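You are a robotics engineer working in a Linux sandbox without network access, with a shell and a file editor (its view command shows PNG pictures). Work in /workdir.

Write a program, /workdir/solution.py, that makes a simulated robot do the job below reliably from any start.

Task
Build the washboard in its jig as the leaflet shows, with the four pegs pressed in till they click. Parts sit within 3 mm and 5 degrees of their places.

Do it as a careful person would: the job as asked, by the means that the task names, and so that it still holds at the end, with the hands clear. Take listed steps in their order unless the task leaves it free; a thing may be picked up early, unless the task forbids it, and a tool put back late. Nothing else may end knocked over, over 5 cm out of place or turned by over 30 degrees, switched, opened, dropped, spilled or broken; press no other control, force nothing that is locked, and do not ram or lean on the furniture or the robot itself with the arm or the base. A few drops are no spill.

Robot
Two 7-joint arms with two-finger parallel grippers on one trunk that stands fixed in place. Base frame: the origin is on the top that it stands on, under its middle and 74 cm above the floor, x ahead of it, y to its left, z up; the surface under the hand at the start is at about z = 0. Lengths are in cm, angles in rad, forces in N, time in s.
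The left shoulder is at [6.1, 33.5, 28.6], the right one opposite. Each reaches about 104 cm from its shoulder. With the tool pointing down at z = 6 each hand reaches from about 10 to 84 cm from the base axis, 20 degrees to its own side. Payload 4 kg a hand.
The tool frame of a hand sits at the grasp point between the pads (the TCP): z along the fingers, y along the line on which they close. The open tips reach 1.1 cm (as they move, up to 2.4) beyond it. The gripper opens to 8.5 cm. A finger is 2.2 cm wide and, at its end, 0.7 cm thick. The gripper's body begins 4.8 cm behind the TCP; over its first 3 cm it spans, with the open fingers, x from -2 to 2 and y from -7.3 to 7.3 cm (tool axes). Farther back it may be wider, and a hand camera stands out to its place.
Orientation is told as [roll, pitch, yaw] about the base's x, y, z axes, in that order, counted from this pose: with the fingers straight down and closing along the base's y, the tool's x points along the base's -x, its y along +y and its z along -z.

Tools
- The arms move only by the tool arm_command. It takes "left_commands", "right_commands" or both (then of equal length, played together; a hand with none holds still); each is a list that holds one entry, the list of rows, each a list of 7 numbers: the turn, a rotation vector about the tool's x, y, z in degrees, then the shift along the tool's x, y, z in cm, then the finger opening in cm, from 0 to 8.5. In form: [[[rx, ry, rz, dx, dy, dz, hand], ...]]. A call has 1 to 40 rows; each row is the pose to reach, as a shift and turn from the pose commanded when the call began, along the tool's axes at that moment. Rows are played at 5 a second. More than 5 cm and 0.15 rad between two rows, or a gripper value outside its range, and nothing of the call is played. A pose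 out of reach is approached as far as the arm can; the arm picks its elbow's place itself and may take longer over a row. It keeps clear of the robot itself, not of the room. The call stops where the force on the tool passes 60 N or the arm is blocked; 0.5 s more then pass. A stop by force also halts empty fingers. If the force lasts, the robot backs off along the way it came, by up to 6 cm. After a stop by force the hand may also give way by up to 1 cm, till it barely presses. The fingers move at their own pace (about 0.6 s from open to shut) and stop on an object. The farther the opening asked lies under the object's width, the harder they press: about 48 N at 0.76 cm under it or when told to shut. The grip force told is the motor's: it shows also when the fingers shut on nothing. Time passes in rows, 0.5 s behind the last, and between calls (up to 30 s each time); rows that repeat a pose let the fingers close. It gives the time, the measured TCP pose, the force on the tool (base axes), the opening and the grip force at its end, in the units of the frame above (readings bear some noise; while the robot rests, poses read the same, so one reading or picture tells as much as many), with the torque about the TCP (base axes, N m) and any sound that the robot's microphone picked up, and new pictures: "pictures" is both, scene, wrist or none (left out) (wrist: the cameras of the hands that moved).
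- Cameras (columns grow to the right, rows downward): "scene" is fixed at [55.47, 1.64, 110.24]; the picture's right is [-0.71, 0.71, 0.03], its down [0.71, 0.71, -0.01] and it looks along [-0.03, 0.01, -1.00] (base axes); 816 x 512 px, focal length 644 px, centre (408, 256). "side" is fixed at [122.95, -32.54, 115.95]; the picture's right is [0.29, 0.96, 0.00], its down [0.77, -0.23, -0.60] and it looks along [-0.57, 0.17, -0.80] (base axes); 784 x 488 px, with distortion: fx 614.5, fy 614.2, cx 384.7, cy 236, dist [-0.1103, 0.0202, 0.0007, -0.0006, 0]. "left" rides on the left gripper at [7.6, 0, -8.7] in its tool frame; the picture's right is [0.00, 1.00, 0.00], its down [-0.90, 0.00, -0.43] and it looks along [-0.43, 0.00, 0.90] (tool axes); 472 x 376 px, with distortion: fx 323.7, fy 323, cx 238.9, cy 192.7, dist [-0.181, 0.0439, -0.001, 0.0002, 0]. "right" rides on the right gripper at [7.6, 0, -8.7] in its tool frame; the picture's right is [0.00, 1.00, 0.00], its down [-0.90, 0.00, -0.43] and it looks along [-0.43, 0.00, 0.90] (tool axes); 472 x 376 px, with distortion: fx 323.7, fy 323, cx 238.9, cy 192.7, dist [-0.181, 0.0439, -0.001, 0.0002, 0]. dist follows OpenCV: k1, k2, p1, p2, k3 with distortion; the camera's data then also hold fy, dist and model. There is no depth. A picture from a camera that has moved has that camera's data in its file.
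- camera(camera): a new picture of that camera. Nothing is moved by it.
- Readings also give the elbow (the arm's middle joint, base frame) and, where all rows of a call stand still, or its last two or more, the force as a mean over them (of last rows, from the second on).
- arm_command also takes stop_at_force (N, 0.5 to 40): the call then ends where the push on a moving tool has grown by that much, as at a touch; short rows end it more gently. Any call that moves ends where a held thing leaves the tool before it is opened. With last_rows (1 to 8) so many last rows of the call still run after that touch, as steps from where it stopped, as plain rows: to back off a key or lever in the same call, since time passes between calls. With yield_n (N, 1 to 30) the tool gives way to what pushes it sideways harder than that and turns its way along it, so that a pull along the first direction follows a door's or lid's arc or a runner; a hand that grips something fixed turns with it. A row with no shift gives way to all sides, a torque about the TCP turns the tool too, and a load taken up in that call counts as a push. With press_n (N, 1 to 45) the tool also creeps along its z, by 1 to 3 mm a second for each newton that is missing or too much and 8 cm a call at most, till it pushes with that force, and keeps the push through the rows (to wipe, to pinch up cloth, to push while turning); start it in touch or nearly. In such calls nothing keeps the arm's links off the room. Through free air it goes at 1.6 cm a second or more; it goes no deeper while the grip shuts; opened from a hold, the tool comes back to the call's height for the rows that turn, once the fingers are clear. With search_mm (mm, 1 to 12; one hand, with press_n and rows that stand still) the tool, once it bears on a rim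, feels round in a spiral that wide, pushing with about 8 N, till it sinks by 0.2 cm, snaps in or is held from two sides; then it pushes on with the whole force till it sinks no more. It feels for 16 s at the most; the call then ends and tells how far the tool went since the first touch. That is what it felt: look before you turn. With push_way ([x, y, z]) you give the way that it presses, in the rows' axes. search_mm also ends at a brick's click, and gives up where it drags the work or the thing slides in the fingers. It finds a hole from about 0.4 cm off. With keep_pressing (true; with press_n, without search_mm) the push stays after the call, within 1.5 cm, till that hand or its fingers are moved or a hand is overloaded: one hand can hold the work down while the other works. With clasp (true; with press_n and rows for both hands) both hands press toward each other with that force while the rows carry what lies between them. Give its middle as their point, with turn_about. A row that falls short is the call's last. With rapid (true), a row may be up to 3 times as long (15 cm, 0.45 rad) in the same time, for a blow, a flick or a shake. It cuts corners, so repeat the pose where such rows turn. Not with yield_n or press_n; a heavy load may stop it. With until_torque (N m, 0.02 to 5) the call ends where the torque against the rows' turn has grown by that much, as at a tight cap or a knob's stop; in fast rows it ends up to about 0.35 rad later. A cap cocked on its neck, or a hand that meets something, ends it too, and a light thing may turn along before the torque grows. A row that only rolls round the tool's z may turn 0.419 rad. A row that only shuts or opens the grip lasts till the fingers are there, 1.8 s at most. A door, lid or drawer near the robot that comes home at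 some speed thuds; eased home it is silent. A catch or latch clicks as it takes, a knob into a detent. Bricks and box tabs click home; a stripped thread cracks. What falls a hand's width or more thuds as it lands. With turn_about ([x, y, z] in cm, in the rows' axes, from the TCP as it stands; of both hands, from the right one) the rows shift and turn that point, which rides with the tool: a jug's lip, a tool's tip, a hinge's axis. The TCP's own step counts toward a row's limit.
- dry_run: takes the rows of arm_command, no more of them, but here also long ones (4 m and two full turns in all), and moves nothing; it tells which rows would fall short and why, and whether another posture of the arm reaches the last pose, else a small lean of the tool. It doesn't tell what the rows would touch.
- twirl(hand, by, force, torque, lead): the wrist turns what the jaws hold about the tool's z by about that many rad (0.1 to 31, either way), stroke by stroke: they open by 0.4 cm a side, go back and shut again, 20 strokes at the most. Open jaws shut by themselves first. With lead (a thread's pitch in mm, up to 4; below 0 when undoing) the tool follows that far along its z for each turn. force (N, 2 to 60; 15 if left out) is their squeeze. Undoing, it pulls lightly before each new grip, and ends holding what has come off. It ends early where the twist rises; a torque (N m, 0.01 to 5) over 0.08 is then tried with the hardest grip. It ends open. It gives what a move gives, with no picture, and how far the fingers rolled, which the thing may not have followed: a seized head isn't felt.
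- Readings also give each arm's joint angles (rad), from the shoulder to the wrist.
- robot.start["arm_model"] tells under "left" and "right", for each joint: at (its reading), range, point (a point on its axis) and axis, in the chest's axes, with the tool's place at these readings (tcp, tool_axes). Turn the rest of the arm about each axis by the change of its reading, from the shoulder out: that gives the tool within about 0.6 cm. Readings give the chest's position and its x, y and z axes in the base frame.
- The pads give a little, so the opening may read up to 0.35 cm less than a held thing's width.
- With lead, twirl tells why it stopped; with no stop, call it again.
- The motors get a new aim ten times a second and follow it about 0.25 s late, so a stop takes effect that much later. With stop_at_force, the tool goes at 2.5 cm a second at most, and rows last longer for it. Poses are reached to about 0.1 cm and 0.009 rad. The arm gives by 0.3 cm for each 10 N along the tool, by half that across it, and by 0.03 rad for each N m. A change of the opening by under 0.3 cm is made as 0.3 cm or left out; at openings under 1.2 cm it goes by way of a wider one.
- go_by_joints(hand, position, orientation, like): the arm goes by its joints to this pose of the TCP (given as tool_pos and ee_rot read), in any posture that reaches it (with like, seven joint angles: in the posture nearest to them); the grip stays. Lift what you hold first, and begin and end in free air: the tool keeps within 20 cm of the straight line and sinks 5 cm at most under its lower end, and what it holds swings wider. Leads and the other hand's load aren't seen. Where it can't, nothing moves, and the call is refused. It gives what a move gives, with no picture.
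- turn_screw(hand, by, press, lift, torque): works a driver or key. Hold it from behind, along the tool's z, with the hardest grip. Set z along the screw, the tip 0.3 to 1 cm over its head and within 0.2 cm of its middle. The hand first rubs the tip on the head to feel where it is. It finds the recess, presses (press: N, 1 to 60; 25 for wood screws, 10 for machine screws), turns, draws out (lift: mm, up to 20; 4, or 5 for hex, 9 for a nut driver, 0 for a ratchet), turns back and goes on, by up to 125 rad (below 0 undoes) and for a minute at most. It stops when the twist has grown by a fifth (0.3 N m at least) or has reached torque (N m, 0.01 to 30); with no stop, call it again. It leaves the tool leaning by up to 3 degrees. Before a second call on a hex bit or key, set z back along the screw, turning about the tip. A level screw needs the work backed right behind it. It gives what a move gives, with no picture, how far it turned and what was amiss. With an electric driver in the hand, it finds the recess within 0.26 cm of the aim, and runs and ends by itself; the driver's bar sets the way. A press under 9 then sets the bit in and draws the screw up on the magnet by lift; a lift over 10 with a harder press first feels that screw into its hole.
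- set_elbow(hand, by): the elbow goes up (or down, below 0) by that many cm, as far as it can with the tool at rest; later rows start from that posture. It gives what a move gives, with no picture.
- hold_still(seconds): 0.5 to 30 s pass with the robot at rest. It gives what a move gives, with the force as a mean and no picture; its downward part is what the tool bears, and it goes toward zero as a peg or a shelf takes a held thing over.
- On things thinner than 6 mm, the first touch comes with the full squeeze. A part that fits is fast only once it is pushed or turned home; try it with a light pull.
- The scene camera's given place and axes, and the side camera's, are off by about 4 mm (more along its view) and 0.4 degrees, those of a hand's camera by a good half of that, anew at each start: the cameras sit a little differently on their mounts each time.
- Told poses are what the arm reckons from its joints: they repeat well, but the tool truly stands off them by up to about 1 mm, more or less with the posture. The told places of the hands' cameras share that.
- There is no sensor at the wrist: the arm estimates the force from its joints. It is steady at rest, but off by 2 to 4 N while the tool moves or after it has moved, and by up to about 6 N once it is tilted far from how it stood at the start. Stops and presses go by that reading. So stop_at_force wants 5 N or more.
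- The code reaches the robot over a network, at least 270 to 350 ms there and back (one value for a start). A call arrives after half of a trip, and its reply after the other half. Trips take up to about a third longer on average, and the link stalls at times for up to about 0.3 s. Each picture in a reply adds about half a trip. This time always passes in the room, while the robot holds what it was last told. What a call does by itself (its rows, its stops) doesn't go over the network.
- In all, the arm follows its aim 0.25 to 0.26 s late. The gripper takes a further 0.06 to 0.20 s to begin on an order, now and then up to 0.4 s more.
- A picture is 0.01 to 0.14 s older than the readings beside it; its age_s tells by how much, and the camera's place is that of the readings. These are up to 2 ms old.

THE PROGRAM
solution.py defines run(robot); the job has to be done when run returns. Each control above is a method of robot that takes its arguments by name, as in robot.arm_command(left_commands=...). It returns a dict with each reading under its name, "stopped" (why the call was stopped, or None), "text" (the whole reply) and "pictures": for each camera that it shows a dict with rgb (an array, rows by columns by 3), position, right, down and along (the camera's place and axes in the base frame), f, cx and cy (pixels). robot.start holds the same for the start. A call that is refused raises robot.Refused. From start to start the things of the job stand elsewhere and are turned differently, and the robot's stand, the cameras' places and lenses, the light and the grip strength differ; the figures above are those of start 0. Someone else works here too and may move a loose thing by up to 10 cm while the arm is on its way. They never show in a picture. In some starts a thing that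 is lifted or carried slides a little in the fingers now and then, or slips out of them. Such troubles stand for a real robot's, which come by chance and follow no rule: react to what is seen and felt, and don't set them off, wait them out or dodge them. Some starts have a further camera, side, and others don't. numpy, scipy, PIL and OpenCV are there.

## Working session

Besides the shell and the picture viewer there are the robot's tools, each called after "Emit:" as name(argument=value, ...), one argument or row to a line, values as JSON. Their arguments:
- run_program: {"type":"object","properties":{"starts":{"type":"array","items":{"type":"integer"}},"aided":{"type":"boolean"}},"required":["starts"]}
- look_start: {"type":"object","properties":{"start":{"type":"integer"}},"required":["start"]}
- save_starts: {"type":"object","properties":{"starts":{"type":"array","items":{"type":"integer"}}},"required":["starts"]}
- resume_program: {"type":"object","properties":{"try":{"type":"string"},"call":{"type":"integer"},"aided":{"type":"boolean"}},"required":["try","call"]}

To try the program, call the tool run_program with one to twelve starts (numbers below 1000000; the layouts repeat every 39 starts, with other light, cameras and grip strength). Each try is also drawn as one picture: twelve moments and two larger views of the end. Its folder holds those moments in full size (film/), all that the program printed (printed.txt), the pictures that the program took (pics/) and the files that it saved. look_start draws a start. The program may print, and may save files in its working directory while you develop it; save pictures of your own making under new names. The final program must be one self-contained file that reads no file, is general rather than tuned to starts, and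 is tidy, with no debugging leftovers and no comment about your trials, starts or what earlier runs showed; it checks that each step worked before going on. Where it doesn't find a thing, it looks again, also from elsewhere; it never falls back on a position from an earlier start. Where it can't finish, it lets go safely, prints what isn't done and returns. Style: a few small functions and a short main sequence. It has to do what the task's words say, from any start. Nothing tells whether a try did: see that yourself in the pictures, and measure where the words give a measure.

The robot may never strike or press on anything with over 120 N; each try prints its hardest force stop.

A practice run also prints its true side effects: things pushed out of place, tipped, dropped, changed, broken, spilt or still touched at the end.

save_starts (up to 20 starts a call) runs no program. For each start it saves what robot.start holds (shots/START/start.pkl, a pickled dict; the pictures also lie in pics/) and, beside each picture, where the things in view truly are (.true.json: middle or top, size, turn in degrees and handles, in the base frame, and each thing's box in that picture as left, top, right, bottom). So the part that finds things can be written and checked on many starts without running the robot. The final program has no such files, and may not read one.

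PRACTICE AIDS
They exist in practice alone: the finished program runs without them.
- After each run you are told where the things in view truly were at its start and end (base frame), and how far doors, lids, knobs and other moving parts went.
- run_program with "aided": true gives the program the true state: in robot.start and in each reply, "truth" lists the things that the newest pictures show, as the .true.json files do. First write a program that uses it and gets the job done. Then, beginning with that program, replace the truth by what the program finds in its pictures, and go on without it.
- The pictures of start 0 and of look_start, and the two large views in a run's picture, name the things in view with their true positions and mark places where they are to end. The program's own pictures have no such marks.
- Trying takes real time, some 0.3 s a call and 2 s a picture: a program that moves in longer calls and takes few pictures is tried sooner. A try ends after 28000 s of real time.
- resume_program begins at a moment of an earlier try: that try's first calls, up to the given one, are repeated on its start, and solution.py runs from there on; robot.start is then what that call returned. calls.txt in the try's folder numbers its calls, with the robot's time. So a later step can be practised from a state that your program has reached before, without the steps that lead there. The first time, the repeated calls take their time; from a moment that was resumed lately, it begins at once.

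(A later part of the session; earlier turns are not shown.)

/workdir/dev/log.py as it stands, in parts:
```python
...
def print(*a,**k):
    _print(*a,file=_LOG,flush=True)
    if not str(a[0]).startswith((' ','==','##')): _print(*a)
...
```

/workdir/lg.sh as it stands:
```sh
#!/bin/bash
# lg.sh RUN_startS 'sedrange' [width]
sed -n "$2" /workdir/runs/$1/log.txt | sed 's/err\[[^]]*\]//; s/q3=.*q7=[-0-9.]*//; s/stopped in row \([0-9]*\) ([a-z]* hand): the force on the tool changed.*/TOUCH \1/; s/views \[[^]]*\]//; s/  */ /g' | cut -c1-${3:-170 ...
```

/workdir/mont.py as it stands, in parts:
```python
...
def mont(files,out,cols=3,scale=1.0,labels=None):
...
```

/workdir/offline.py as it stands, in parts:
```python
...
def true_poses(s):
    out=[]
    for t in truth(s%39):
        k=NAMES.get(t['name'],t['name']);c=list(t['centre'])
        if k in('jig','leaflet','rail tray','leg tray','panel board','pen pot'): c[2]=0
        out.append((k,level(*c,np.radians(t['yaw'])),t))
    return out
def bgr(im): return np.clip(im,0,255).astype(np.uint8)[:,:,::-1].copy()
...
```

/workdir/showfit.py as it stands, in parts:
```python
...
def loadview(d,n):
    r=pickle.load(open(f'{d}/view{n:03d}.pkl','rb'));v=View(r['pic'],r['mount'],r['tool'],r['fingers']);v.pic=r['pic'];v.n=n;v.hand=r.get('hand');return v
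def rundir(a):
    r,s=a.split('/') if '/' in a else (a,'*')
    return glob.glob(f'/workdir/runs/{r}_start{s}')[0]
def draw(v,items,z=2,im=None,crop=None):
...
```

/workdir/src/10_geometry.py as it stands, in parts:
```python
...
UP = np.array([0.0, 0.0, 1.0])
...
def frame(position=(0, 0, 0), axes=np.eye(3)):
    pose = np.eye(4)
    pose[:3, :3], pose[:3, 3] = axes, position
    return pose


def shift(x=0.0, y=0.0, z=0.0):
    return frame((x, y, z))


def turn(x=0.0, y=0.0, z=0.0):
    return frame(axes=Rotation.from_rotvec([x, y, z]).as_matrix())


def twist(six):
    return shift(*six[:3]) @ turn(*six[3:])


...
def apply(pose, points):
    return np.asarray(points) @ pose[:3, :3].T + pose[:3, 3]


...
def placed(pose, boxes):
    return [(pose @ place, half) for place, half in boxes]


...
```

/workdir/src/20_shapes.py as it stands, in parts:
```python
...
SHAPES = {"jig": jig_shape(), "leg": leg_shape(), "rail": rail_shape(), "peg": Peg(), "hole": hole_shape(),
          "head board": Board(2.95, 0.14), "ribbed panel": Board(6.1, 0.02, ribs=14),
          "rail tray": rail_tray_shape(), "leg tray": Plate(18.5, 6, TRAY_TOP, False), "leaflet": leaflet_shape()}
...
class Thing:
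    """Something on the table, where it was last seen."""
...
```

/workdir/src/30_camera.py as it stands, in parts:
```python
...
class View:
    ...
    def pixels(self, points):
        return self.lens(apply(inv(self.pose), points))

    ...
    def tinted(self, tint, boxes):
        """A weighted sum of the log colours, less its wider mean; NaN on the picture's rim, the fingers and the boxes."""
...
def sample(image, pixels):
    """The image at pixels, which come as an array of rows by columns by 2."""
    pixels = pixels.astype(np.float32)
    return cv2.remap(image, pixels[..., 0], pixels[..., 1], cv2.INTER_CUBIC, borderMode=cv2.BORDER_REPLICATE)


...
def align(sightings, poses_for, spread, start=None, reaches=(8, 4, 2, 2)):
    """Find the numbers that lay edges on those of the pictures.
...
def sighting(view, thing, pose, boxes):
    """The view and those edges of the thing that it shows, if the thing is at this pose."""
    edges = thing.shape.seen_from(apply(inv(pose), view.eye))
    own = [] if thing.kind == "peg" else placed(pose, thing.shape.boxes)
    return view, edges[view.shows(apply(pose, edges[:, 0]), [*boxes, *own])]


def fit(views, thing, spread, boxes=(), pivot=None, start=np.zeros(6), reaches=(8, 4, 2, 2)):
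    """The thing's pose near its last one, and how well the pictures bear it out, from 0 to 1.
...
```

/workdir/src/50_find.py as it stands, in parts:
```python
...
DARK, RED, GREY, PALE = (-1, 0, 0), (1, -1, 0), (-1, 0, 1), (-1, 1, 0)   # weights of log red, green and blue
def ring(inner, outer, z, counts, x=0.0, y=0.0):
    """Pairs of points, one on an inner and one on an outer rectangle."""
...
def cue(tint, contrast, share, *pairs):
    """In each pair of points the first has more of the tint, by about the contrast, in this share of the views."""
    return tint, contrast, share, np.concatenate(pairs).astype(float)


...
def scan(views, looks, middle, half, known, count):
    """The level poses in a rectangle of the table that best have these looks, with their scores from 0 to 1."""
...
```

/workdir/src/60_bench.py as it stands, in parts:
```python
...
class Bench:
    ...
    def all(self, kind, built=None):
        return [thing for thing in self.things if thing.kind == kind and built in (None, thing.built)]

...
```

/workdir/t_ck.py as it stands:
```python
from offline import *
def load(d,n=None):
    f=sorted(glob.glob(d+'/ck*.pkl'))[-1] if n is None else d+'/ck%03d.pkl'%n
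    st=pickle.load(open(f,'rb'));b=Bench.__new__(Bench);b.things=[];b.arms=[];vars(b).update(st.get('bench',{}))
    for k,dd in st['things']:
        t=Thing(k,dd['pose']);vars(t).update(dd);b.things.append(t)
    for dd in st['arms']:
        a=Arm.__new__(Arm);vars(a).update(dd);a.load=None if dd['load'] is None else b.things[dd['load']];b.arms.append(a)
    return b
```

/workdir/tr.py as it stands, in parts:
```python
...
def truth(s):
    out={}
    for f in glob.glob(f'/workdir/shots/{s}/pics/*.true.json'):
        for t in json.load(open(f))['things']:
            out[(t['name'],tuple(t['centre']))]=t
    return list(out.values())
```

```bash
cd /workdir; cat > t_peg2.py <<'E'
from showfit import *
from multiprocessing import Pool
PLUM=(0.3,-1.3,1)
def heads(views,middle,half,known,count,heights):
    spots=[]
    for z in heights:
        pairs=ring((.5,.5),(1.5,1.5),z,(3,3))
        spots+=scan(views,(z,1,cue(DARK,.35,.6,pairs),cue(PLUM,.1,.6,pairs)),middle,half,known,count)
    return sorted(spots,key=lambda s:-s[1])
def peg_at2(views,head,boxes):
    head=heads(views,head[:2],(2.5,2.5),[],1,np.arange(max(.6,head[2]-1.2),head[2]+1.3,.3))[0][0][:3,3]
    h0=head
    slants=[turn(z=yaw)@turn(y=np.pi/2) for yaw in np.arange(12)*np.pi/6]+[turn(z=yaw)@turn(y=2.2) for yaw in np.arange(8)*np.pi/4]+[turn(y=np.pi*(head[2]<2.1))]
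    pegs=[Thing('peg',frame(head)@s@shift(z=-.55)) for s in slants]
    fits=[fit(views,p,p.spread,boxes,reaches=(8,5,3,2,2)) for p in pegs]
    fits.sort(key=lambda r:-r[1])
    return fits[0][0],fits[0][1],h0,[(round(f[1],2),int(np.degrees(np.arccos(f[0][2,2])))) for f in fits[:5]]
cases=[]
for s in (0,5,11,13,17,22):
    d=rundir('025/%d'%s);I=pickle.load(open(d+'/info.pkl','rb'))
    cases+=[(d,ns,np.array(t['centre']),t['tilt']) for t,ns in I['close'] if t['name']=='peg']
cases+=[(rundir(r),ns,np.array(c),-1) for r,ns,c in (('022/5',(176,177,178),(53.33,-30,1.8)),('022/5',(179,180,181),(62.67,-15.33,.9)),('022/17',(141,142,143),(53.67,-25,.9)),('022/17',(147,148,149),(45,-39.67,1.8)),('022/17',(153,154,155),(59.67,-31,2.8)),('022/5',(182,183,184),(69.33,-15,2.8)))]
def job(c):
    d,ns,c,tilt=c;V=[loadview(d,n) for n in ns];t0=time.time()
    pose,sup,h0,top=peg_at2(V,c+[.3,-.3,.3],[])
    return '%s %d t%d sup %.2f err %s slant %.0f head0 err %s %s %.1fs'%(d[-10:],ns[0],tilt,sup,pose[:3,3]-c,np.degrees(np.arccos(pose[2,2])),h0-apply(pose,.55*UP),top,time.time()-t0),[draw(v,[(Thing('peg',pose),pose,[])],2,crop=170) for v in V]
if __name__=='__main__':
    ims=[]
    with Pool(2) as P:
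        for o,im in P.imap(job,cases): print(o);ims+=[cv2.resize(i,(170,170)) for i in im]
    mont(ims,'v/a.png',9,1)
E
OMP_NUM_THREADS=1 python3 t_peg2.py
```

```text
025_start0 54 t90 sup 0.65 err [ 0.05 -0.07 -0.21] slant 88 head0 err [0.25 0.16 0.2 ] [(np.float64(0.65), 88), (np.float64(0.65), 88), (np.float64(0.38), 129), (np.float64(0.34), 129), (np.float64(0.34), 101)] 0.7s
025_start0 57 t0 sup 0.83 err [ 0.1   0.01 -0.14] slant 2 head0 err [ 0.01  0.19 -0.11] [(np.float64(0.83), 1), (np.float64(0.4), 124), (np.float64(0.38), 64), (np.float64(0.37), 146), (np.float64(0.37), 116)] 0.7s
025_start0 60 t90 sup 0.77 err [ 0.12 -0.03 -0.2 ] slant 90 head0 err [-0.2 -0.1 -0.2] [(np.float64(0.77), 90), (np.float64(0.51), 91), (np.float64(0.35), 173), (np.float64(0.35), 107), (np.float64(0.34), 134)] 0.6s
025_start0 63 t0 sup 0.66 err [ 0.12 -0.01 -0.17] slant 3 head0 err [ 0.03 -0.1  -0.38] [(np.float64(0.66), 3), (np.float64(0.42), 151), (np.float64(0.4), 131), (np.float64(0.38), 99), (np.float64(0.38), 104)] 0.7s
025_start5 48 t0 sup 0.54 err [-0.03 -0.05  0.03] slant 3 head0 err [ 0.13 -0.08  0.02] [(np.float64(0.54), 2), (np.float64(0.4), 124), (np.float64(0.35), 130), (np.float64(0.34), 70), (np.float64(0.34), 147)] 0.7s
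025_start5 51 t180 sup 0.51 err [-0.05 -0.12 -0.1 ] slant 177 head0 err [-0.17 -0.02  0.35] [(np.float64(0.51), 177), (np.float64(0.4), 142), (np.float64(0.39), 125), (np.float64(0.36), 138), (np.float64(0.35), 107)] 0.6s
025_start5 54 t90 sup 0.51 err [-0.01 -0.12 -0.07] slant 89 head0 err [-0.07  0.15  0.27] [(np.float64(0.51), 89), (np.float64(0.46), 108), (np.float64(0.36), 176), (np.float64(0.35), 134), (np.float64(0.3), 132)] 0.7s
025_start5 57 t0 sup 0.46 err [-0.   -0.18  0.06] slant 2 head0 err [-0.2   0.03 -0.31] [(np.float64(0.46), 1), (np.float64(0.37), 147), (np.float64(0.34), 128), (np.float64(0.3), 130), (np.float64(0.29), 119)] 0.7s
25_start11 46 t150 sup 0.32 err [-0.15 -0.4  -0.51] slant 82 head0 err [ 0.14 -0.26  0.33] [(np.float64(0.32), 81), (np.float64(0.31), 143), (np.float64(0.25), 137), (np.float64(0.25), 138), (np.float64(0.25), 133)] 0.7s
25_start13 40 t90 sup 0.72 err [ 0.08 -0.09 -0.01] slant 91 head0 err [-0.1   0.05  0.02] [(np.float64(0.72), 91), (np.float64(0.7), 90), (np.float64(0.58), 147), (np.float64(0.53), 87), (np.float64(0.49), 123)] 0.7s
25_start13 43 t180 sup 1.00 err [ 0.03 -0.06 -0.11] slant 179 head0 err [-0.23 -0.07  0.06] [(np.float64(1.0), 179), (np.float64(0.73), 124), (np.float64(0.67), 142), (np.float64(0.67), 135), (np.float64(0.66), 134)] 0.7s
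25_start17 48 t90 sup 0.30 err [-0.13  0.53 -0.65] slant 94 head0 err [0.03 0.14 0.1 ] [(np.float64(0.3), 94), (np.float64(0.29), 131), (np.float64(0.29), 86), (np.float64(0.28), 130), (np.float64(0.27), 141)] 0.7s
25_start17 51 t117 sup 0.39 err [-0.02  0.42  0.15] slant 170 head0 err [ 0.12 -0.13 -0.21] [(np.float64(0.39), 169), (np.float64(0.35), 151), (np.float64(0.35), 78), (np.float64(0.31), 131), (np.float64(0.3), 131)] 0.7s
25_start22 54 t0 sup 0.96 err [-0.03 -0.02  0.24] slant 1 head0 err [ 0.16 -0.11  0.11] [(np.float64(0.96), 0), (np.float64(0.48), 125), (np.float64(0.42), 149), (np.float64(0.4), 130), (np.float64(0.38), 123)] 0.7s
25_start22 57 t90 sup 0.32 err [-1.58  2.44 -0.82] slant 105 head0 err [ 0.   -0.04  0.07] [(np.float64(0.32), 105), (np.float64(0.29), 85), (np.float64(0.29), 141), (np.float64(0.27), 109), (np.float64(0.26), 124)] 0.6s
25_start22 60 t180 sup 0.32 err [ 0.04 -0.24  0.5 ] slant 167 head0 err [ 0.08 -0.02  0.63] [(np.float64(0.32), 166), (np.float64(0.29), 81), (np.float64(0.29), 98), (np.float64(0.26), 116), (np.float64(0.24), 102)] 0.7s
25_start22 63 t0 sup 0.91 err [ 0.01 -0.05  0.24] slant 2 head0 err [-0.2  -0.1  -0.19] [(np.float64(0.91), 2), (np.float64(0.52), 126), (np.float64(0.5), 142), (np.float64(0.48), 123), (np.float64(0.48), 141)] 0.7s
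022_start5 176 t-1 sup 0.56 err [-0.2  -0.76 -0.77] slant 91 head0 err [0.12 0.47 0.78] [(np.float64(0.56), 90), (np.float64(0.28), 138), (np.float64(0.27), 156), (np.float64(0.25), 91), (np.float64(0.23), 156)] 0.7s
022_start5 179 t-1 sup 0.52 err [-0.07  0.49  0.24] slant 174 head0 err [-0.13 -0.02  0.6 ] [(np.float64(0.52), 173), (np.float64(0.44), 60), (np.float64(0.37), 128), (np.float64(0.35), 130), (np.float64(0.34), 79)] 0.6s
22_start17 141 t-1 sup 0.69 err [ 0.4  -0.32  0.39] slant 118 head0 err [-0.04 -0.28 -0.44] [(np.float64(0.69), 117), (np.float64(0.45), 176), (np.float64(0.4), 119), (np.float64(0.39), 133), (np.float64(0.39), 135)] 0.6s
22_start17 147 t-1 sup 0.76 err [-0.33 -1.45 -0.72] slant 91 head0 err [ 0.   -0.22  0.43] [(np.float64(0.76), 90), (np.float64(0.71), 90), (np.float64(0.38), 88), (np.float64(0.38), 148), (np.float64(0.37), 88)] 0.7s
22_start17 153 t-1 sup 0.67 err [ 0.81 -0.93 -0.96] slant 90 head0 err [-0.21 -0.07  0.06] [(np.float64(0.67), 90), (np.float64(0.63), 90), (np.float64(0.34), 133), (np.float64(0.34), 149), (np.float64(0.32), 161)] 0.7s
022_start5 182 t-1 sup 0.43 err [0.64 0.53 0.05] slant 125 head0 err [0.28 0.01 0.57] [(np.float64(0.43), 125), (np.float64(0.39), 122), (np.float64(0.39), 60), (np.float64(0.36), 3), (np.float64(0.35), 155)] 0.6s
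```

View /workdir/v/a.png

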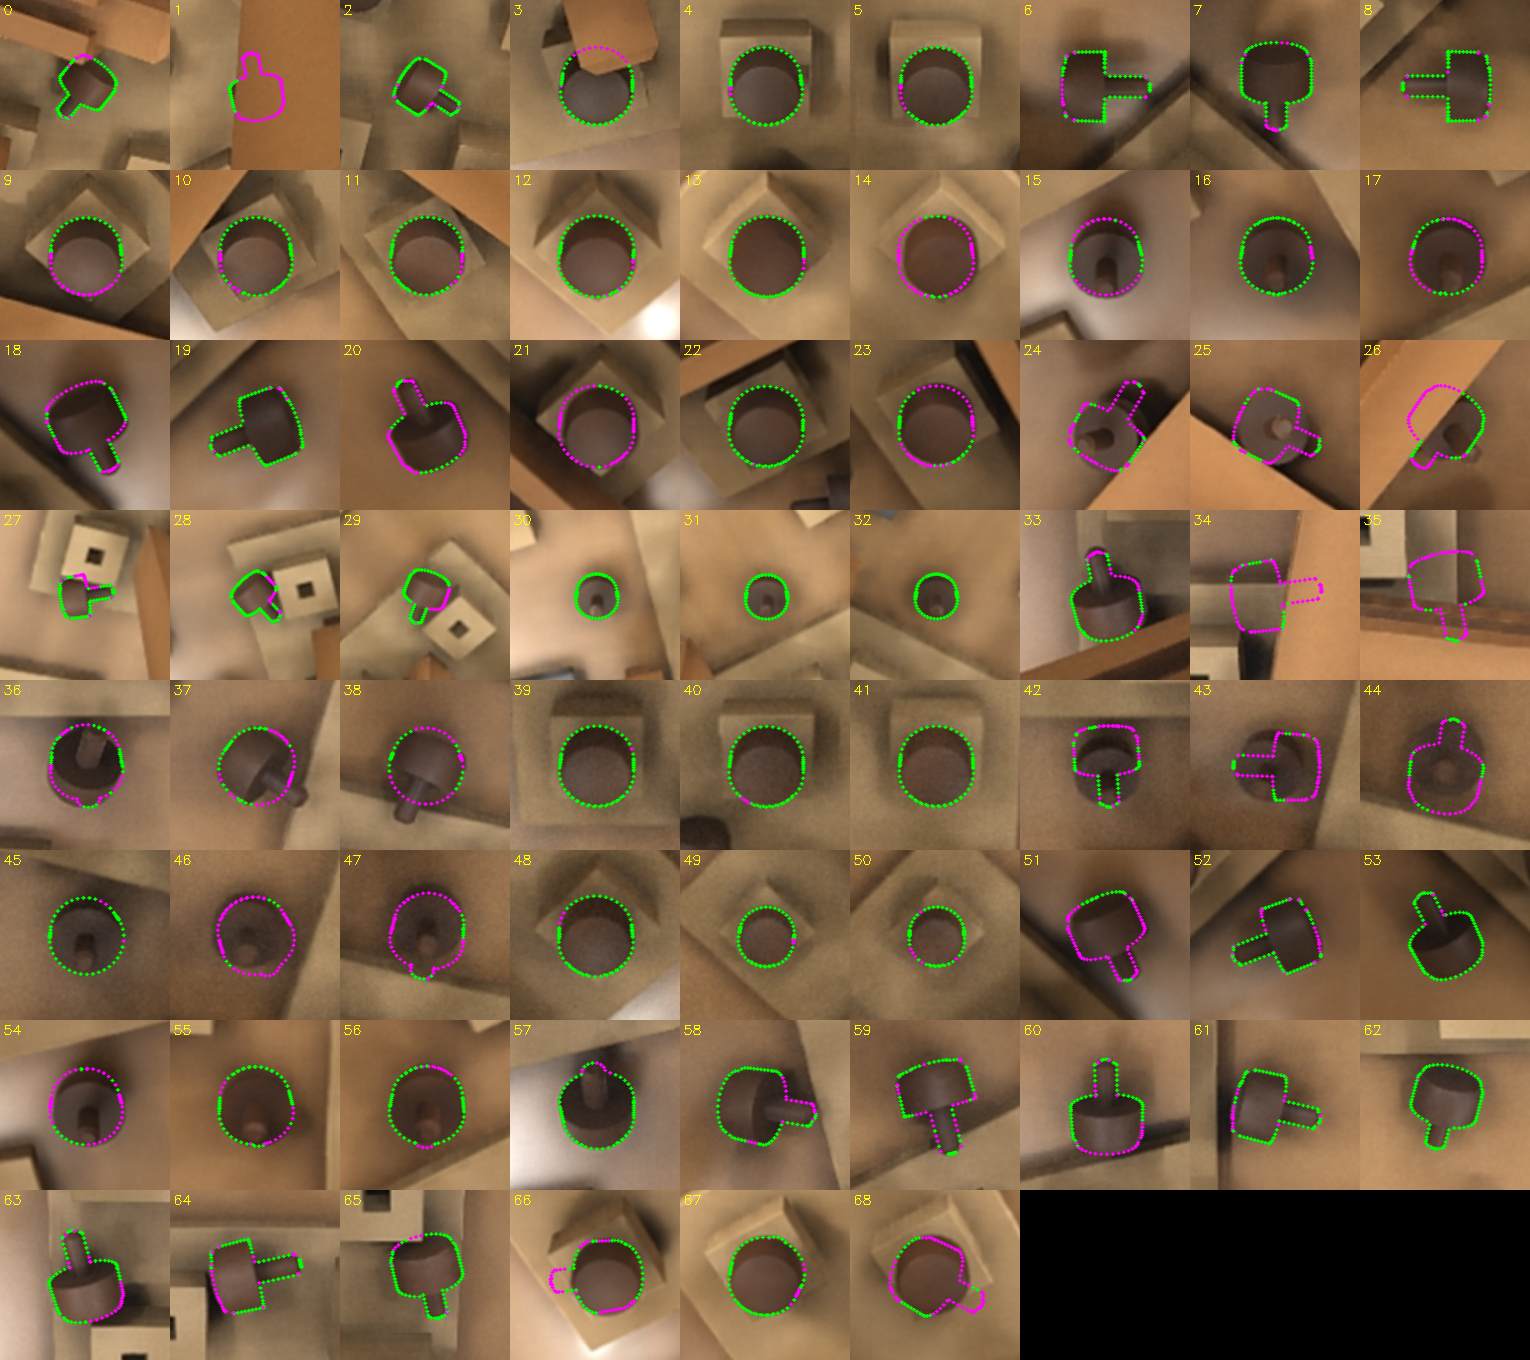

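```bash
cd /workdir; cat > t_peg3.py <<'E'
from t_peg2 import *
from t_ck import load
cases=[('022/0',536,range(179,189)),('022/5',447,range(154,164)),('022/6',447,range(162,172)),('022/17',444,range(125,135)),('022/11',977,range(292,302))]+[('025/%d'%s,None,None) for s in (0,5,11,13,17,22)]
def job(c):
    r,ck,ns=c;d=rundir(r);s=int(r.split('/')[1]);b=load(d,ck)
    if ns is None:
        I=pickle.load(open(d+'/info.pkl','rb'));ns=I['survey'];T=[t for t in I['truth'] if t['name']=='peg'];b.rack=I['rack']
    else: T=[t for t in truth(s) if t['name']=='peg']
    V=[loadview(d,n) for n in ns];out=[];seen=[];t0=time.time()
    tray=[p for k,p,t in true_poses(s) if k=='rail tray'][0]
    boxes=b.boxes()+placed(tray,SHAPES['rail tray'].boxes)
    for p,sc in heads(V,b.rack[:2],(20,20),b.boxes(),12,(.8,1.7,2.9)):
        p=p[:3,3]
        if all(norm((p-q)[:2])>1.5 for q in seen) and len(seen)<7:
            seen.append(p);t=min(T,key=lambda t:norm((p-t['centre'])[:2]));e=norm((p-t['centre'])[:2])
            pose,sup,h0,top=peg_at2(V,p,boxes)
            out.append('%s sc %.2f sup %.2f slant %.0f %s'%(r,sc,sup,np.degrees(np.arccos(pose[2,2])),'t%d err %s %s'%(t['tilt'],pose[:3,3]-t['centre'],[(float(a),b) for a,b in top[1:3]]) if e<1.4 else 'FALSE %s'%pose[:3,3]))
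    return '\n'.join(out)+'  %.0fs'%(time.time()-t0)
with Pool(2) as P:
    for o in P.imap(job,cases): print(o)
E
OMP_NUM_THREADS=1 python3 t_peg3.py
```

```text
022/0 sc 0.94 sup 1.00 slant 3 t0 err [0.17 0.01 0.1 ] [(0.79, 141), (0.78, 139)]
022/0 sc 0.89 sup 0.79 slant 7 t0 err [ 0.07 -0.05  0.03] [(0.74, 135), (0.72, 145)]
022/0 sc 0.73 sup 0.85 slant 91 t90 err [ 0.19 -0.   -0.07] [(0.84, 93), (0.81, 84)]
022/0 sc 0.67 sup 0.36 slant 76 FALSE [ 85.92 -44.33   3.76]
022/0 sc 0.53 sup 0.86 slant 91 t90 err [ 0.27 -0.46  0.01] [(0.77, 93), (0.77, 84)]
022/0 sc 0.50 sup 1.00 slant 95 FALSE [ 65.07 -28.06   2.76]
022/0 sc 0.47 sup 0.92 slant 78 FALSE [ 69.55 -23.93   2.64]  12s
022/5 sc 0.94 sup 0.66 slant 138 t0 err [-0.33 -0.1   0.75] [(0.65, 144), (0.65, 136)]
022/5 sc 0.89 sup 0.89 slant 176 t180 err [-0.09 -0.09 -0.08] [(0.81, 137), (0.79, 146)]
022/5 sc 0.87 sup 0.93 slant 4 t0 err [ 0.02 -0.09  0.  ] [(0.78, 157), (0.73, 159)]
022/5 sc 0.82 sup 0.72 slant 91 t90 err [-0.05 -0.13 -0.08] [(0.7, 90), (0.65, 159)]
022/5 sc 0.70 sup 0.41 slant 179 FALSE [ 86.09 -45.2    2.46]
022/5 sc 0.49 sup 0.90 slant 86 FALSE [ 70.04 -22.97   2.66]
022/5 sc 0.48 sup 0.89 slant 93 FALSE [ 64.83 -28.19   2.73]  12s
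022/6 sc 0.88 sup 0.80 slant 139 t0 err [0.36 0.21 0.73] [(0.79, 143), (0.78, 2)]
022/6 sc 0.88 sup 0.93 slant 1 t0 err [ 0.15 -0.01 -0.09] [(0.8, 142), (0.78, 154)]
022/6 sc 0.80 sup 0.88 slant 6 t0 err [ 0.19  0.02 -0.15] [(0.86, 139), (0.83, 139)]
022/6 sc 0.78 sup 0.89 slant 2 t0 err [ 0.14 -0.02 -0.06] [(0.82, 136), (0.76, 132)]
022/6 sc 0.48 sup 0.66 slant 72 FALSE [ 40.52 -36.44   1.91]
022/6 sc 0.47 sup 0.93 slant 126 FALSE [ 58.94 -35.86   2.43]
022/6 sc 0.46 sup 0.72 slant 132 FALSE [ 46.6  -36.25   2.18]  12s
022/17 sc 0.74 sup 0.70 slant 91 t90 err [-0.01 -0.06 -0.1 ] [(0.7, 90), (0.59, 67)]
022/17 sc 0.61 sup 0.78 slant 119 t117 err [-0.02  0.08 -0.05] [(0.77, 167), (0.75, 119)]
022/17 sc 0.61 sup 0.71 slant 87 FALSE [ 44.69 -41.16   0.89]
022/17 sc 0.23 sup 0.27 slant 90 FALSE [ 42.78 -19.96   1.52]
022/17 sc 0.19 sup 0.79 slant 162 FALSE [ 49.05 -21.31   0.96]
022/17 sc 0.18 sup 0.62 slant 78 FALSE [ 40.2  -36.13   2.4 ]
022/17 sc 0.18 sup 0.45 slant 90 FALSE [ 43.   -21.01   0.8 ]  13s
022/11 sc 0.88 sup 0.88 slant 145 t0 err [-0.11 -0.17  0.95] [(0.86, 5), (0.85, 142)]
022/11 sc 0.85 sup 0.96 slant 89 t90 err [ 0.08 -0.08 -0.04] [(0.95, 89), (0.77, 91)]
022/11 sc 0.76 sup 0.90 slant 90 t90 err [ 0.11 -0.07 -0.09] [(0.9, 89), (0.87, 85)]
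022/11 sc 0.65 sup 0.66 slant 165 t90 err [-0.44 -0.03  0.44] [(0.65, 81), (0.56, 81)]
022/11 sc 0.51 sup 1.00 slant 129 FALSE [ 40.09 -36.42   2.55]
022/11 sc 0.50 sup 1.00 slant 85 FALSE [ 59.65 -36.05   2.61]
022/11 sc 0.46 sup 1.00 slant 87 FALSE [ 53.34 -35.88   2.73]  12s
025/0 sc 0.84 sup 0.91 slant 3 t0 err [0.17 0.02 0.1 ] [(0.8, 155), (0.76, 153)]
025/0 sc 0.75 sup 0.82 slant 89 t90 err [ 0.22  0.01 -0.06] [(0.8, 93), (0.76, 92)]
025/0 sc 0.69 sup 0.74 slant 7 t0 err [0.13 0.01 0.04] [(0.73, 141), (0.72, 106)]
025/0 sc 0.65 sup 0.40 slant 94 FALSE [ 85.38 -45.15   3.83]
025/0 sc 0.64 sup 0.40 slant 94 FALSE [ 85.38 -45.15   3.83]
025/0 sc 0.52 sup 0.78 slant 90 t90 err [ 0.08 -0.05  0.02] [(0.76, 91), (0.71, 92)]
025/0 sc 0.52 sup 1.00 slant 104 FALSE [ 60.47 -32.57   2.75]  11s
025/5 sc 0.88 sup 0.79 slant 177 t180 err [-0.12 -0.08 -0.05] [(0.7, 145), (0.68, 158)]
025/5 sc 0.87 sup 1.00 slant 2 t0 err [ 0.02 -0.06  0.07] [(0.8, 158), (0.77, 57)]
025/5 sc 0.81 sup 0.80 slant 89 t90 err [-0.04 -0.12 -0.08] [(0.79, 92), (0.78, 87)]
025/5 sc 0.69 sup 0.32 slant 129 FALSE [ 85.02 -45.16   4.17]
025/5 sc 0.68 sup 0.75 slant 4 t0 err [-0.06 -0.15  0.11] [(0.71, 142), (0.65, 55)]
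025/5 sc 0.56 sup 0.40 slant 134 FALSE [ 57.33 -28.03   2.5 ]
025/5 sc 0.51 sup 1.00 slant 94 FALSE [ 64.83 -28.13   2.73]  11s
025/11 sc 0.83 sup 0.95 slant 89 t90 err [ 0.08 -0.05  0.02] [(0.94, 89), (0.77, 92)]
025/11 sc 0.81 sup 0.89 slant 5 t0 err [ 0.11 -0.09  0.03] [(0.82, 151), (0.82, 140)]
025/11 sc 0.77 sup 0.58 slant 173 t150 err [-0.08 -0.07  0.15] [(0.56, 150), (0.54, 135)]
025/11 sc 0.75 sup 0.87 slant 84 t90 err [ 0.11 -0.06 -0.06] [(0.86, 87), (0.86, 90)]
025/11 sc 0.51 sup 0.58 slant 120 FALSE [ 46.91 -27.3    2.99]
025/11 sc 0.50 sup 1.00 slant 94 FALSE [ 59.27 -35.49   2.76]
025/11 sc 0.49 sup 1.00 slant 99 FALSE [ 46.72 -35.7    2.79]  11s
025/13 sc 0.93 sup 0.82 slant 179 t180 err [ 0.05 -0.08 -0.07] [(0.77, 149), (0.73, 136)]
025/13 sc 0.88 sup 0.74 slant 175 t90 err [ 0.54 -0.47  0.25] [(0.7, 111), (0.69, 114)]
025/13 sc 0.83 sup 0.94 slant 1 t0 err [ 0.08 -0.06  0.04] [(0.91, 147), (0.84, 140)]
025/13 sc 0.69 sup 0.58 slant 175 t90 err [ 0.43 -0.03  0.41] [(0.47, 91), (0.47, 137)]
025/13 sc 0.51 sup 0.87 slant 129 FALSE [ 59.16 -36.44   2.5 ]
025/13 sc 0.50 sup 1.00 slant 86 FALSE [ 52.68 -35.37   2.74]
025/13 sc 0.34 sup 0.30 slant 100 FALSE [ 52.08 -30.88   3.12]  11s
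025/17 sc 0.89 sup 0.68 slant 153 t90 err [0.28 0.55 0.31] [(0.63, 95), (0.62, 66)]
025/17 sc 0.86 sup 0.77 slant 121 t117 err [ 0.    0.07 -0.03] [(0.77, 121), (0.64, 174)]
025/17 sc 0.68 sup 0.70 slant 139 t2 err [0.03 0.27 0.73] [(0.68, 145), (0.68, 143)]
025/17 sc 0.58 sup 0.67 slant 89 t90 err [ 0.01 -0.03 -0.06] [(0.67, 89), (0.66, 91)]
025/17 sc 0.52 sup 0.56 slant 129 FALSE [ 59.   -36.17   2.24]
025/17 sc 0.52 sup 0.31 slant 91 FALSE [ 42.34 -35.38   0.81]
025/17 sc 0.51 sup 0.83 slant 88 FALSE [ 53.07 -36.1    2.35]  11s
025/22 sc 0.87 sup 0.78 slant 177 t180 err [-0.06  0.01 -0.04] [(0.65, 148), (0.64, 132)]
025/22 sc 0.75 sup 1.00 slant 2 t0 err [-0.04  0.01  0.05] [(0.85, 141), (0.83, 140)]
025/22 sc 0.74 sup 0.96 slant 0 t0 err [-0.07  0.01  0.04] [(0.79, 155), (0.78, 138)]
025/22 sc 0.70 sup 0.89 slant 89 t90 err [-0.01  0.01 -0.04] [(0.88, 89), (0.87, 88)]
025/22 sc 0.49 sup 0.78 slant 138 FALSE [ 59.11 -36.25   2.24]
025/22 sc 0.49 sup 1.00 slant 91 FALSE [ 53.   -36.35   2.77]
025/22 sc 0.39 sup 0.38 slant 75 FALSE [ 44.28 -23.43   3.51]  11s
```

```bash
cd /workdir; cat > t_peg4.py <<'E'
import t_peg2
from t_peg2 import *
def fit2(views, thing, spread, boxes=(), pivot=None, start=np.zeros(6), reaches=(8, 4, 2, 2),play=.07):
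    pivot = thing.pose if pivot is None else pivot
    rest = inv(pivot) @ thing.pose
    start=np.r_[start,np.zeros(2*len(views))]
    for stage in (reaches[:1], reaches[1:]):
        sightings = [sighting(view, thing, pivot @ twist(start[:6]) @ rest, boxes) for view in views]
        cameras = [inv(view.pose) @ pivot for view, _ in sightings]
        def poses_for(six):
            moved = twist(six[:6]) @ rest
            return [shift(*s)@camera @ moved for camera,s in zip(cameras,six[6:].reshape(-1,2))]
        start, support = align(sightings, poses_for, np.r_[spread,[play]*(2*len(views))], start, stage)
    return pivot @ twist(start[:6]) @ rest, support[:3].min()
t_peg2.fit=fit2
with Pool(2) as P:
    for o,im in P.imap(job,cases): print(o.replace('np.float64',''))
E
OMP_NUM_THREADS=1 python3 t_peg4.py
```

```text
025_start0 54 t90 sup 0.66 err [ 0.03 -0.06 -0.16] slant 90 head0 err [0.27 0.15 0.15] [((0.66), 89), ((0.65), 89), ((0.37), 128), ((0.36), 132), ((0.35), 100)] 0.8s
025_start0 57 t0 sup 0.92 err [0.14 0.03 0.07] slant 1 head0 err [-0.    0.16 -0.32] [((0.92), 0), ((0.47), 125), ((0.47), 153), ((0.39), 129), ((0.38), 131)] 0.8s
025_start0 60 t90 sup 0.75 err [ 0.14 -0.03 -0.09] slant 90 head0 err [-0.22 -0.1  -0.31] [((0.75), 89), ((0.45), 92), ((0.41), 134), ((0.39), 142), ((0.39), 128)] 0.7s
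025_start0 63 t0 sup 0.72 err [0.14 0.   0.1 ] slant 1 head0 err [-0.03 -0.14 -0.65] [((0.72), 1), ((0.43), 126), ((0.43), 125), ((0.4), 153), ((0.39), 100)] 0.8s
025_start5 48 t0 sup 0.99 err [ 0.05 -0.03  0.13] slant 2 head0 err [ 0.08 -0.09 -0.08] [((0.99), 1), ((0.52), 124), ((0.41), 122), ((0.41), 131), ((0.39), 68)] 0.8s
025_start5 51 t180 sup 0.87 err [ 0.   -0.06  0.11] slant 178 head0 err [-0.21 -0.06  0.14] [((0.87), 178), ((0.53), 126), ((0.42), 146), ((0.41), 134), ((0.4), 157)] 0.7s
025_start5 54 t90 sup 0.90 err [ 0.01 -0.08  0.03] slant 90 head0 err [-0.1   0.11  0.17] [((0.9), 89), ((0.69), 89), ((0.47), 88), ((0.44), 89), ((0.44), 174)] 0.8s
025_start5 57 t0 sup 0.83 err [-0.02 -0.12  0.16] slant 1 head0 err [-0.18 -0.02 -0.41] [((0.83), 0), ((0.47), 125), ((0.43), 143), ((0.39), 64), ((0.38), 148)] 0.7s
25_start11 46 t150 sup 0.34 err [-0.06  0.27  0.01] slant 135 head0 err [ 0.2  -0.02  0.28] [((0.34), 135), ((0.34), 160), ((0.31), 136), ((0.29), 78), ((0.27), 80)] 0.8s
25_start13 40 t90 sup 0.74 err [ 0.06 -0.09 -0.03] slant 91 head0 err [-0.09  0.05  0.04] [((0.74), 90), ((0.72), 90), ((0.59), 121), ((0.55), 143), ((0.51), 136)] 0.8s
25_start13 43 t180 sup 1.00 err [ 0.03 -0.05 -0.07] slant 179 head0 err [-0.23 -0.08  0.02] [((1.0), 178), ((0.74), 125), ((0.71), 135), ((0.7), 146), ((0.66), 135)] 0.8s
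25_start17 48 t90 sup 0.33 err [-0.28  1.15 -0.43] slant 176 head0 err [0.07 0.09 0.38] [((0.33), 176), ((0.32), 94), ((0.32), 132), ((0.31), 142), ((0.3), 80)] 0.7s
25_start17 51 t117 sup 0.63 err [-0.06 -0.07 -0.12] slant 119 head0 err [ 0.09 -0.2  -0.21] [((0.63), 119), ((0.55), 123), ((0.52), 84), ((0.37), 171), ((0.33), 91)] 0.8s
25_start22 54 t0 sup 0.98 err [-0.03 -0.02  0.21] slant 1 head0 err [ 0.16 -0.11  0.14] [((0.98), 0), ((0.5), 125), ((0.47), 150), ((0.4), 71), ((0.39), 134)] 0.8s
25_start22 57 t90 sup 0.29 err [-1.54  1.94 -0.37] slant 174 head0 err [ 0.03 -0.02  0.02] [((0.29), 174), ((0.27), 85), ((0.26), 134), ((0.26), 124), ((0.26), 95)] 0.8s
25_start22 60 t180 sup 0.51 err [ 0.07 -0.14  0.48] slant 171 head0 err [ 0.06 -0.08  0.66] [((0.51), 170), ((0.41), 108), ((0.37), 74), ((0.35), 139), ((0.33), 101)] 0.7s
25_start22 63 t0 sup 1.00 err [ 0.01 -0.05  0.19] slant 1 head0 err [-0.21 -0.09 -0.14] [((1.0), 0), ((0.6), 128), ((0.51), 126), ((0.48), 143), ((0.48), 144)] 0.8s
022_start5 176 t-1 sup 0.31 err [ 0.14 -0.85  0.03] slant 175 head0 err [0.04 0.06 0.52] [((0.31), 175), ((0.28), 142), ((0.28), 142), ((0.26), 136), ((0.26), 79)] 0.8s
022_start5 179 t-1 sup 0.87 err [-0.07  0.53  0.4 ] slant 176 head0 err [-0.13 -0.03  0.45] [((0.87), 176), ((0.49), 123), ((0.45), 126), ((0.41), 60), ((0.41), 125)] 0.7s
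22_start17 141 t-1 sup 0.70 err [ 0.39 -0.33  0.4 ] slant 117 head0 err [-0.03 -0.28 -0.45] [((0.7), 116), ((0.47), 177), ((0.39), 137), ((0.39), 121), ((0.39), 85)] 0.8s
22_start17 147 t-1 sup 0.74 err [-0.33 -1.46 -0.77] slant 90 head0 err [ 0.   -0.21  0.47] [((0.74), 90), ((0.69), 90), ((0.47), 89), ((0.41), 146), ((0.41), 89)] 0.8s
22_start17 153 t-1 sup 0.63 err [ 0.81 -0.92 -0.95] slant 90 head0 err [-0.21 -0.08  0.05] [((0.63), 90), ((0.44), 171), ((0.41), 90), ((0.39), 133), ((0.36), 144)] 0.8s
022_start5 182 t-1 sup 1.00 err [ 0.33  0.57 -0.48] slant 1 head0 err [ 0.14 -0.02  0.23] [((1.0), 0), ((0.54), 126), ((0.47), 141), ((0.44), 129), ((0.43), 115)] 0.8s
```

```bash
cd /workdir; for s in 5 17 0 6; do echo == $s; n=$(grep -n "#### put_in leg" runs/022_start$s/log.txt | tail -1 | cut -d: -f1); m=$(grep -n "#### find_pegs" runs/022_start$s/log.txt | head -1| cut -d: -f1); ./lg.sh 022_start$s "$n,${m}p" 190 | grep -E "LOWER|TOUCH|stop_at" | tail -12; done
```

```text
== 5
 t759 l n9 [41.83 -5.14 20.31 | lean -1.6 -1.8 yaw 135.1] F[0.9, -0.7, -1.0] T[0.27, 0.09, 0.09] gap 3.19/41 {'stop_at_force': 8} 
 LOWER leg to 1.40 True heights [1.31 1.34 1.36 1.41]
 t762 l n6 [41.84 -5.26 19.43 | lean -1.5 -1.8 yaw 135.1] F[0.1, 2.8, 10.0] T[-0.01, 0.41, 0.12] gap 3.19/40 {'stop_at_force': 18} 
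 LOWER leg to 0.00 False heights [0.42 0.45 0.47 0.53]
 t775 l n9 [41.70 -5.12 20.23 | lean -1.5 -2.1 yaw 135.2] F[1.2, 1.2, -2.0] T[-0.11, 0.04, 0.0] gap 3.19/41 {'stop_at_force': 8} 
 LOWER leg to 1.40 True heights [1.27 1.28 1.29 1.3 ]
 t778 l n5 [41.74 -5.18 19.19 | lean -2.1 -2.6 yaw 135.1] F[0.6, 0.5, 4.3] T[-0.19, 0.03, 0.12] gap 3.19/40 {'stop_at_force': 18} 
 LOWER leg to 0.00 False heights [0.47 0.37 0.3 0.11]
 t792 l n10 [41.63 -5.07 20.15 | lean -1.5 -2.3 yaw 135.1] F[0.3, 0.7, -1.5] T[-0.06, 0.12, -0.09] gap 3.19/40 {'stop_at_force': 8} 
 LOWER leg to 1.40 True heights [1.28 1.24 1.22 1.16]
 t794 l n5 [41.62 -5.06 18.93 | lean -1.1 -1.8 yaw 135.1] F[1.0, 0.4, 3.0] T[0.07, 0.4, -0.04] gap 3.19/41 {'stop_at_force': 18} 
 LOWER leg to 0.00 True heights [-0.09 -0.05 -0.02 0.06]
== 17
 t553 r n18 [65.25 -4.15 3.44 | lean 0.2 -0.0 yaw 87.3] F[0.5, 0.8, 1.9] T[-0.01, -0.02, -0.14] gap 4.41/0 {'stop_at_force': 10} 
 t558 r n8 [65.34 -4.14 7.52 | lean 0.2 -0.0 yaw 87.3] F[0.4, 1.9, -1.4] T[-0.26, -0.01, -0.29] gap 3.20/38 {'stop_at_force': 30} 
 t599 r n9 [45.91 -2.84 19.94 | lean -0.1 -0.1 yaw 90.1] F[-0.7, 1.0, -0.8] T[0.02, -0.17, -0.09] gap 3.20/37 {'stop_at_force': 8} 
 LOWER leg to 1.40 True heights [1.35 1.31 1.28 1.21]
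 t601 r n5 [45.88 -2.86 18.68 | lean -0.2 -0.1 yaw 90.0] F[1.4, 1.2, 4.0] T[-0.3, 0.15, -0.11] gap 3.20/37 {'stop_at_force': 18} 
 LOWER leg to 0.00 True heights [0.01 0.02 0.02 0.05]
== 0
 t865 r n10 [42.09 -5.06 19.87 | lean -1.5 -1.7 yaw 134.9] F[-0.9, -2.5, -2.7] T[0.47, -0.25, 0.2] gap 3.20/49 {'stop_at_force': 8} 
 LOWER leg to 1.40 True heights [1.19 1.19 1.18 1.17]
 t868 r n5 [42.13 -4.99 19.10 | lean -1.1 -1.5 yaw 134.9] F[-3.5, -1.1, 5.4] T[0.29, -0.23, 0.14] gap 3.20/48 {'stop_at_force': 18} 
 LOWER leg to 0.00 False heights [0.32 0.36 0.39 0.46]
 t880 r n9 [42.12 -5.05 20.10 | lean -1.0 -1.2 yaw 134.2] F[-1.8, -0.2, -0.1] T[0.42, -0.02, 0.09] gap 3.20/48 {'stop_at_force': 8} 
 LOWER leg to 1.40 False heights [0.81 1.1 1.3 1.83]
 t894 r n10 [42.18 -5.00 20.40 | lean -2.8 -3.3 yaw 135.8] F[-1.8, 0.6, 3.7] T[-0.2, -0.36, -0.09] gap 3.20/47 {'stop_at_force': 8} 
 LOWER leg to 1.40 False heights [1.82 1.77 1.74 1.64]
 t908 r n9 [41.89 -5.01 20.03 | lean -2.8 -2.8 yaw 135.0] F[0.4, 0.8, -2.2] T[0.04, -0.06, -0.01] gap 3.20/48 {'stop_at_force': 8} 
 LOWER leg to 1.40 True heights [1.32 1.34 1.35 1.38]
 t911 r n5 [41.86 -4.96 18.58 | lean -2.8 -2.9 yaw 135.0] F[-0.4, -0.2, -1.0] T[-0.08, -0.5, 0.04] gap 3.20/48 {'stop_at_force': 18} 
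 LOWER leg to 0.00 True heights [-0.21 -0.15 -0.1 0.01]
== 6
 t786 r n8 [45.26 -2.10 20.38 | lean -0.2 -0.0 yaw 96.2] F[-1.2, -0.9, -1.9] T[0.18, -0.29, 0.28] gap 3.20/49 {'stop_at_force': 8} 
 LOWER leg to 1.40 True heights [1.34 1.34 1.33 1.32]
 t788 r n5 [45.30 -2.01 19.39 | lean -0.1 -0.2 yaw 96.1] F[-1.6, -1.9, 5.6] T[0.18, -0.01, 0.03] gap 3.20/47 {'stop_at_force': 18} 
 LOWER leg to 0.00 False heights [0.33 0.34 0.34 0.34]
 t800 r n9 [45.12 -2.10 20.30 | lean -0.2 0.1 yaw 95.8] F[-0.5, -0.3, -2.5] T[0.08, -0.04, 0.16] gap 3.20/48 {'stop_at_force': 8} 
 LOWER leg to 1.40 True heights [1.23 1.25 1.27 1.31]
 t802 r n5 [45.23 -2.03 19.40 | lean 0.0 -0.3 yaw 95.8] F[-0.4, -1.4, 5.6] T[0.16, -0.11, 0.29] gap 3.20/48 {'stop_at_force': 18} 
 LOWER leg to 0.00 False heights [0.31 0.34 0.36 0.43]
 t817 r n9 [45.16 -2.12 20.21 | lean -0.4 0.1 yaw 96.0] F[-1.3, -0.5, -1.9] T[0.03, -0.22, 0.17] gap 3.20/48 {'stop_at_force': 8} 
 LOWER leg to 1.40 True heights [1.23 1.2 1.19 1.14]
 t819 r n5 [45.16 -2.08 18.92 | lean -0.3 0.1 yaw 96.0] F[0.2, -0.5, -2.3] T[0.31, -0.05, 0.14] gap 3.20/48 {'stop_at_force': 18} 
 LOWER leg to 0.00 True heights [-0.13 -0.12 -0.11 -0.1 ]
```

```bash
cd /workdir; cat > t_fallviews.py <<'E'
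from showfit import *
ims=[];L=[]
for s in (0,5,11,13,17,22):
    d=rundir('025/%d'%s);I=pickle.load(open(d+'/info.pkl','rb'))
    for t in I['truth']:
        if t['name'] in('washboard rail','head board','ribbed panel','washboard leg'): print(s,t['name'],t['centre'],t['yaw'],t['tilt'],t['foot_top_z'])
    V=[loadview(d,n) for n in I['survey']]
    g=np.dstack([*np.meshgrid(np.arange(85,10,-1/6),np.arange(45,-45,-1/6),indexing='ij'),np.full((450,540),2.5)])
    ls=[]
    for v in V:
        m=v.tinted((1,0,0),[]);px=v.pixels(g);c=sample(v.rgb,px);c[~np.isfinite(sample(m,px))]=np.nan;ls.append(c)
    ims.append(bgr(np.nan_to_num(np.nanmedian(ls,0))));L.append(str(s))
mont(ims,'v/a.png',3,.96,L)
E
python3 t_fallviews.py 2>/dev/null
```

```text
0 washboard leg [53.7, 9.3, 1.8] 131.0 0 [0.8, 2.8]
0 washboard leg [48.8, 5.2, 1.8] 131.0 0 [0.8, 2.8]
0 washboard rail [74.5, -19.1, 9.4] 135.0 0 [1.0, 17.8]
0 washboard rail [71.6, -26.5, 3.7] -45.0 112 [-0.6, 8.0]
0 washboard rail [58.1, -19.7, 3.3] -46.0 91 [1.9, 4.7]
0 washboard rail [53.9, -23.6, 2.3] -107.0 96 [-0.2, 4.8]
0 head board [41.3, 6.8, 0.8] 42.0 90 [0.0, 1.6]
0 ribbed panel [22.7, 10.6, 2.9] 40.0 75 [1.0, 4.9]
5 washboard leg [50.9, 2.7, 3.8] 163.0 173 [1.5, 6.1]
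5 washboard leg [52.8, 3.0, 1.8] 132.0 0 [0.8, 2.8]
5 washboard rail [74.5, -19.2, 9.4] 135.0 0 [1.0, 17.8]
5 washboard rail [50.8, -3.4, 1.2] 45.0 90 [0.0, 2.4]
5 washboard rail [57.0, -20.4, 8.4] 137.0 0 [0.0, 16.8]
5 washboard rail [59.7, -27.2, 2.0] -32.0 90 [0.8, 3.2]
5 head board [38.6, -8.7, 1.2] 144.0 98 [0.0, 2.4]
5 ribbed panel [16.3, 18.0, 7.3] 135.0 4 [0.8, 13.7]
11 washboard leg [65.8, -3.3, 1.8] 85.0 0 [0.8, 2.8]
11 washboard leg [61.7, -1.2, 1.8] 84.0 0 [0.8, 2.8]
11 washboard rail [53.1, -26.1, 2.7] 125.0 80 [-0.3, 5.7]
11 washboard rail [48.4, -20.1, 1.7] 158.0 90 [0.0, 3.4]
11 washboard rail [45.8, -9.1, 9.4] -139.0 0 [1.0, 17.8]
11 washboard rail [39.9, -36.2, 9.4] 90.0 0 [1.0, 17.8]
11 head board [53.2, 13.4, 1.1] -171.0 90 [0.0, 2.2]
11 ribbed panel [44.0, 28.1, 7.3] 96.0 2 [0.8, 13.8]
13 washboard leg [67.1, -1.9, 1.8] 90.0 0 [0.8, 2.8]
13 washboard leg [46.1, -2.9, 2.6] 90.0 0 [1.6, 3.6]
13 washboard rail [56.2, -30.4, 9.2] 90.0 0 [0.8, 17.6]
13 washboard rail [48.4, -24.9, 8.4] 90.0 0 [0.0, 16.8]
13 washboard rail [46.3, -36.2, 9.4] 90.0 0 [1.0, 17.8]
13 washboard rail [39.9, -36.2, 9.4] 90.0 0 [1.0, 17.8]
13 head board [47.1, 0.5, 1.3] 8.0 90 [1.0, 1.6]
13 ribbed panel [44.3, 29.6, 7.3] 90.0 4 [0.8, 13.7]
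17 washboard leg [65.3, -4.2, 1.8] 87.0 0 [0.8, 2.8]
17 washboard leg [56.8, -3.8, 1.8] 88.0 0 [0.8, 2.8]
17 washboard rail [56.4, -31.2, 9.2] 85.0 0 [0.8, 17.6]
17 washboard rail [42.4, -32.5, 2.0] 94.0 90 [0.8, 3.2]
17 washboard rail [46.2, -24.5, 8.4] 92.0 0 [0.0, 16.8]
17 washboard rail [39.9, -36.2, 9.4] 90.0 0 [1.0, 17.8]
17 head board [40.9, 4.4, 1.3] 80.0 90 [1.0, 1.6]
17 ribbed panel [45.6, -1.2, 1.8] 86.0 90 [1.0, 2.5]
22 washboard leg [68.8, 4.9, 1.0] -87.0 0 [0.0, 2.0]
22 washboard leg [56.1, -1.4, 3.5] -93.0 6 [0.8, 6.2]
22 washboard rail [53.8, -14.5, 2.0] -26.0 90 [0.8, 3.2]
22 washboard rail [48.7, -25.0, 2.1] 1.0 89 [0.8, 3.5]
22 washboard rail [46.1, -30.4, 3.7] 90.0 83 [1.5, 5.8]
22 washboard rail [39.9, -36.2, 9.4] 90.0 0 [1.0, 17.8]
22 head board [39.0, -13.7, 1.5] 94.0 100 [0.0, 2.9]
22 ribbed panel [35.9, 11.9, 2.4] 176.0 90 [0.0, 4.9]
```

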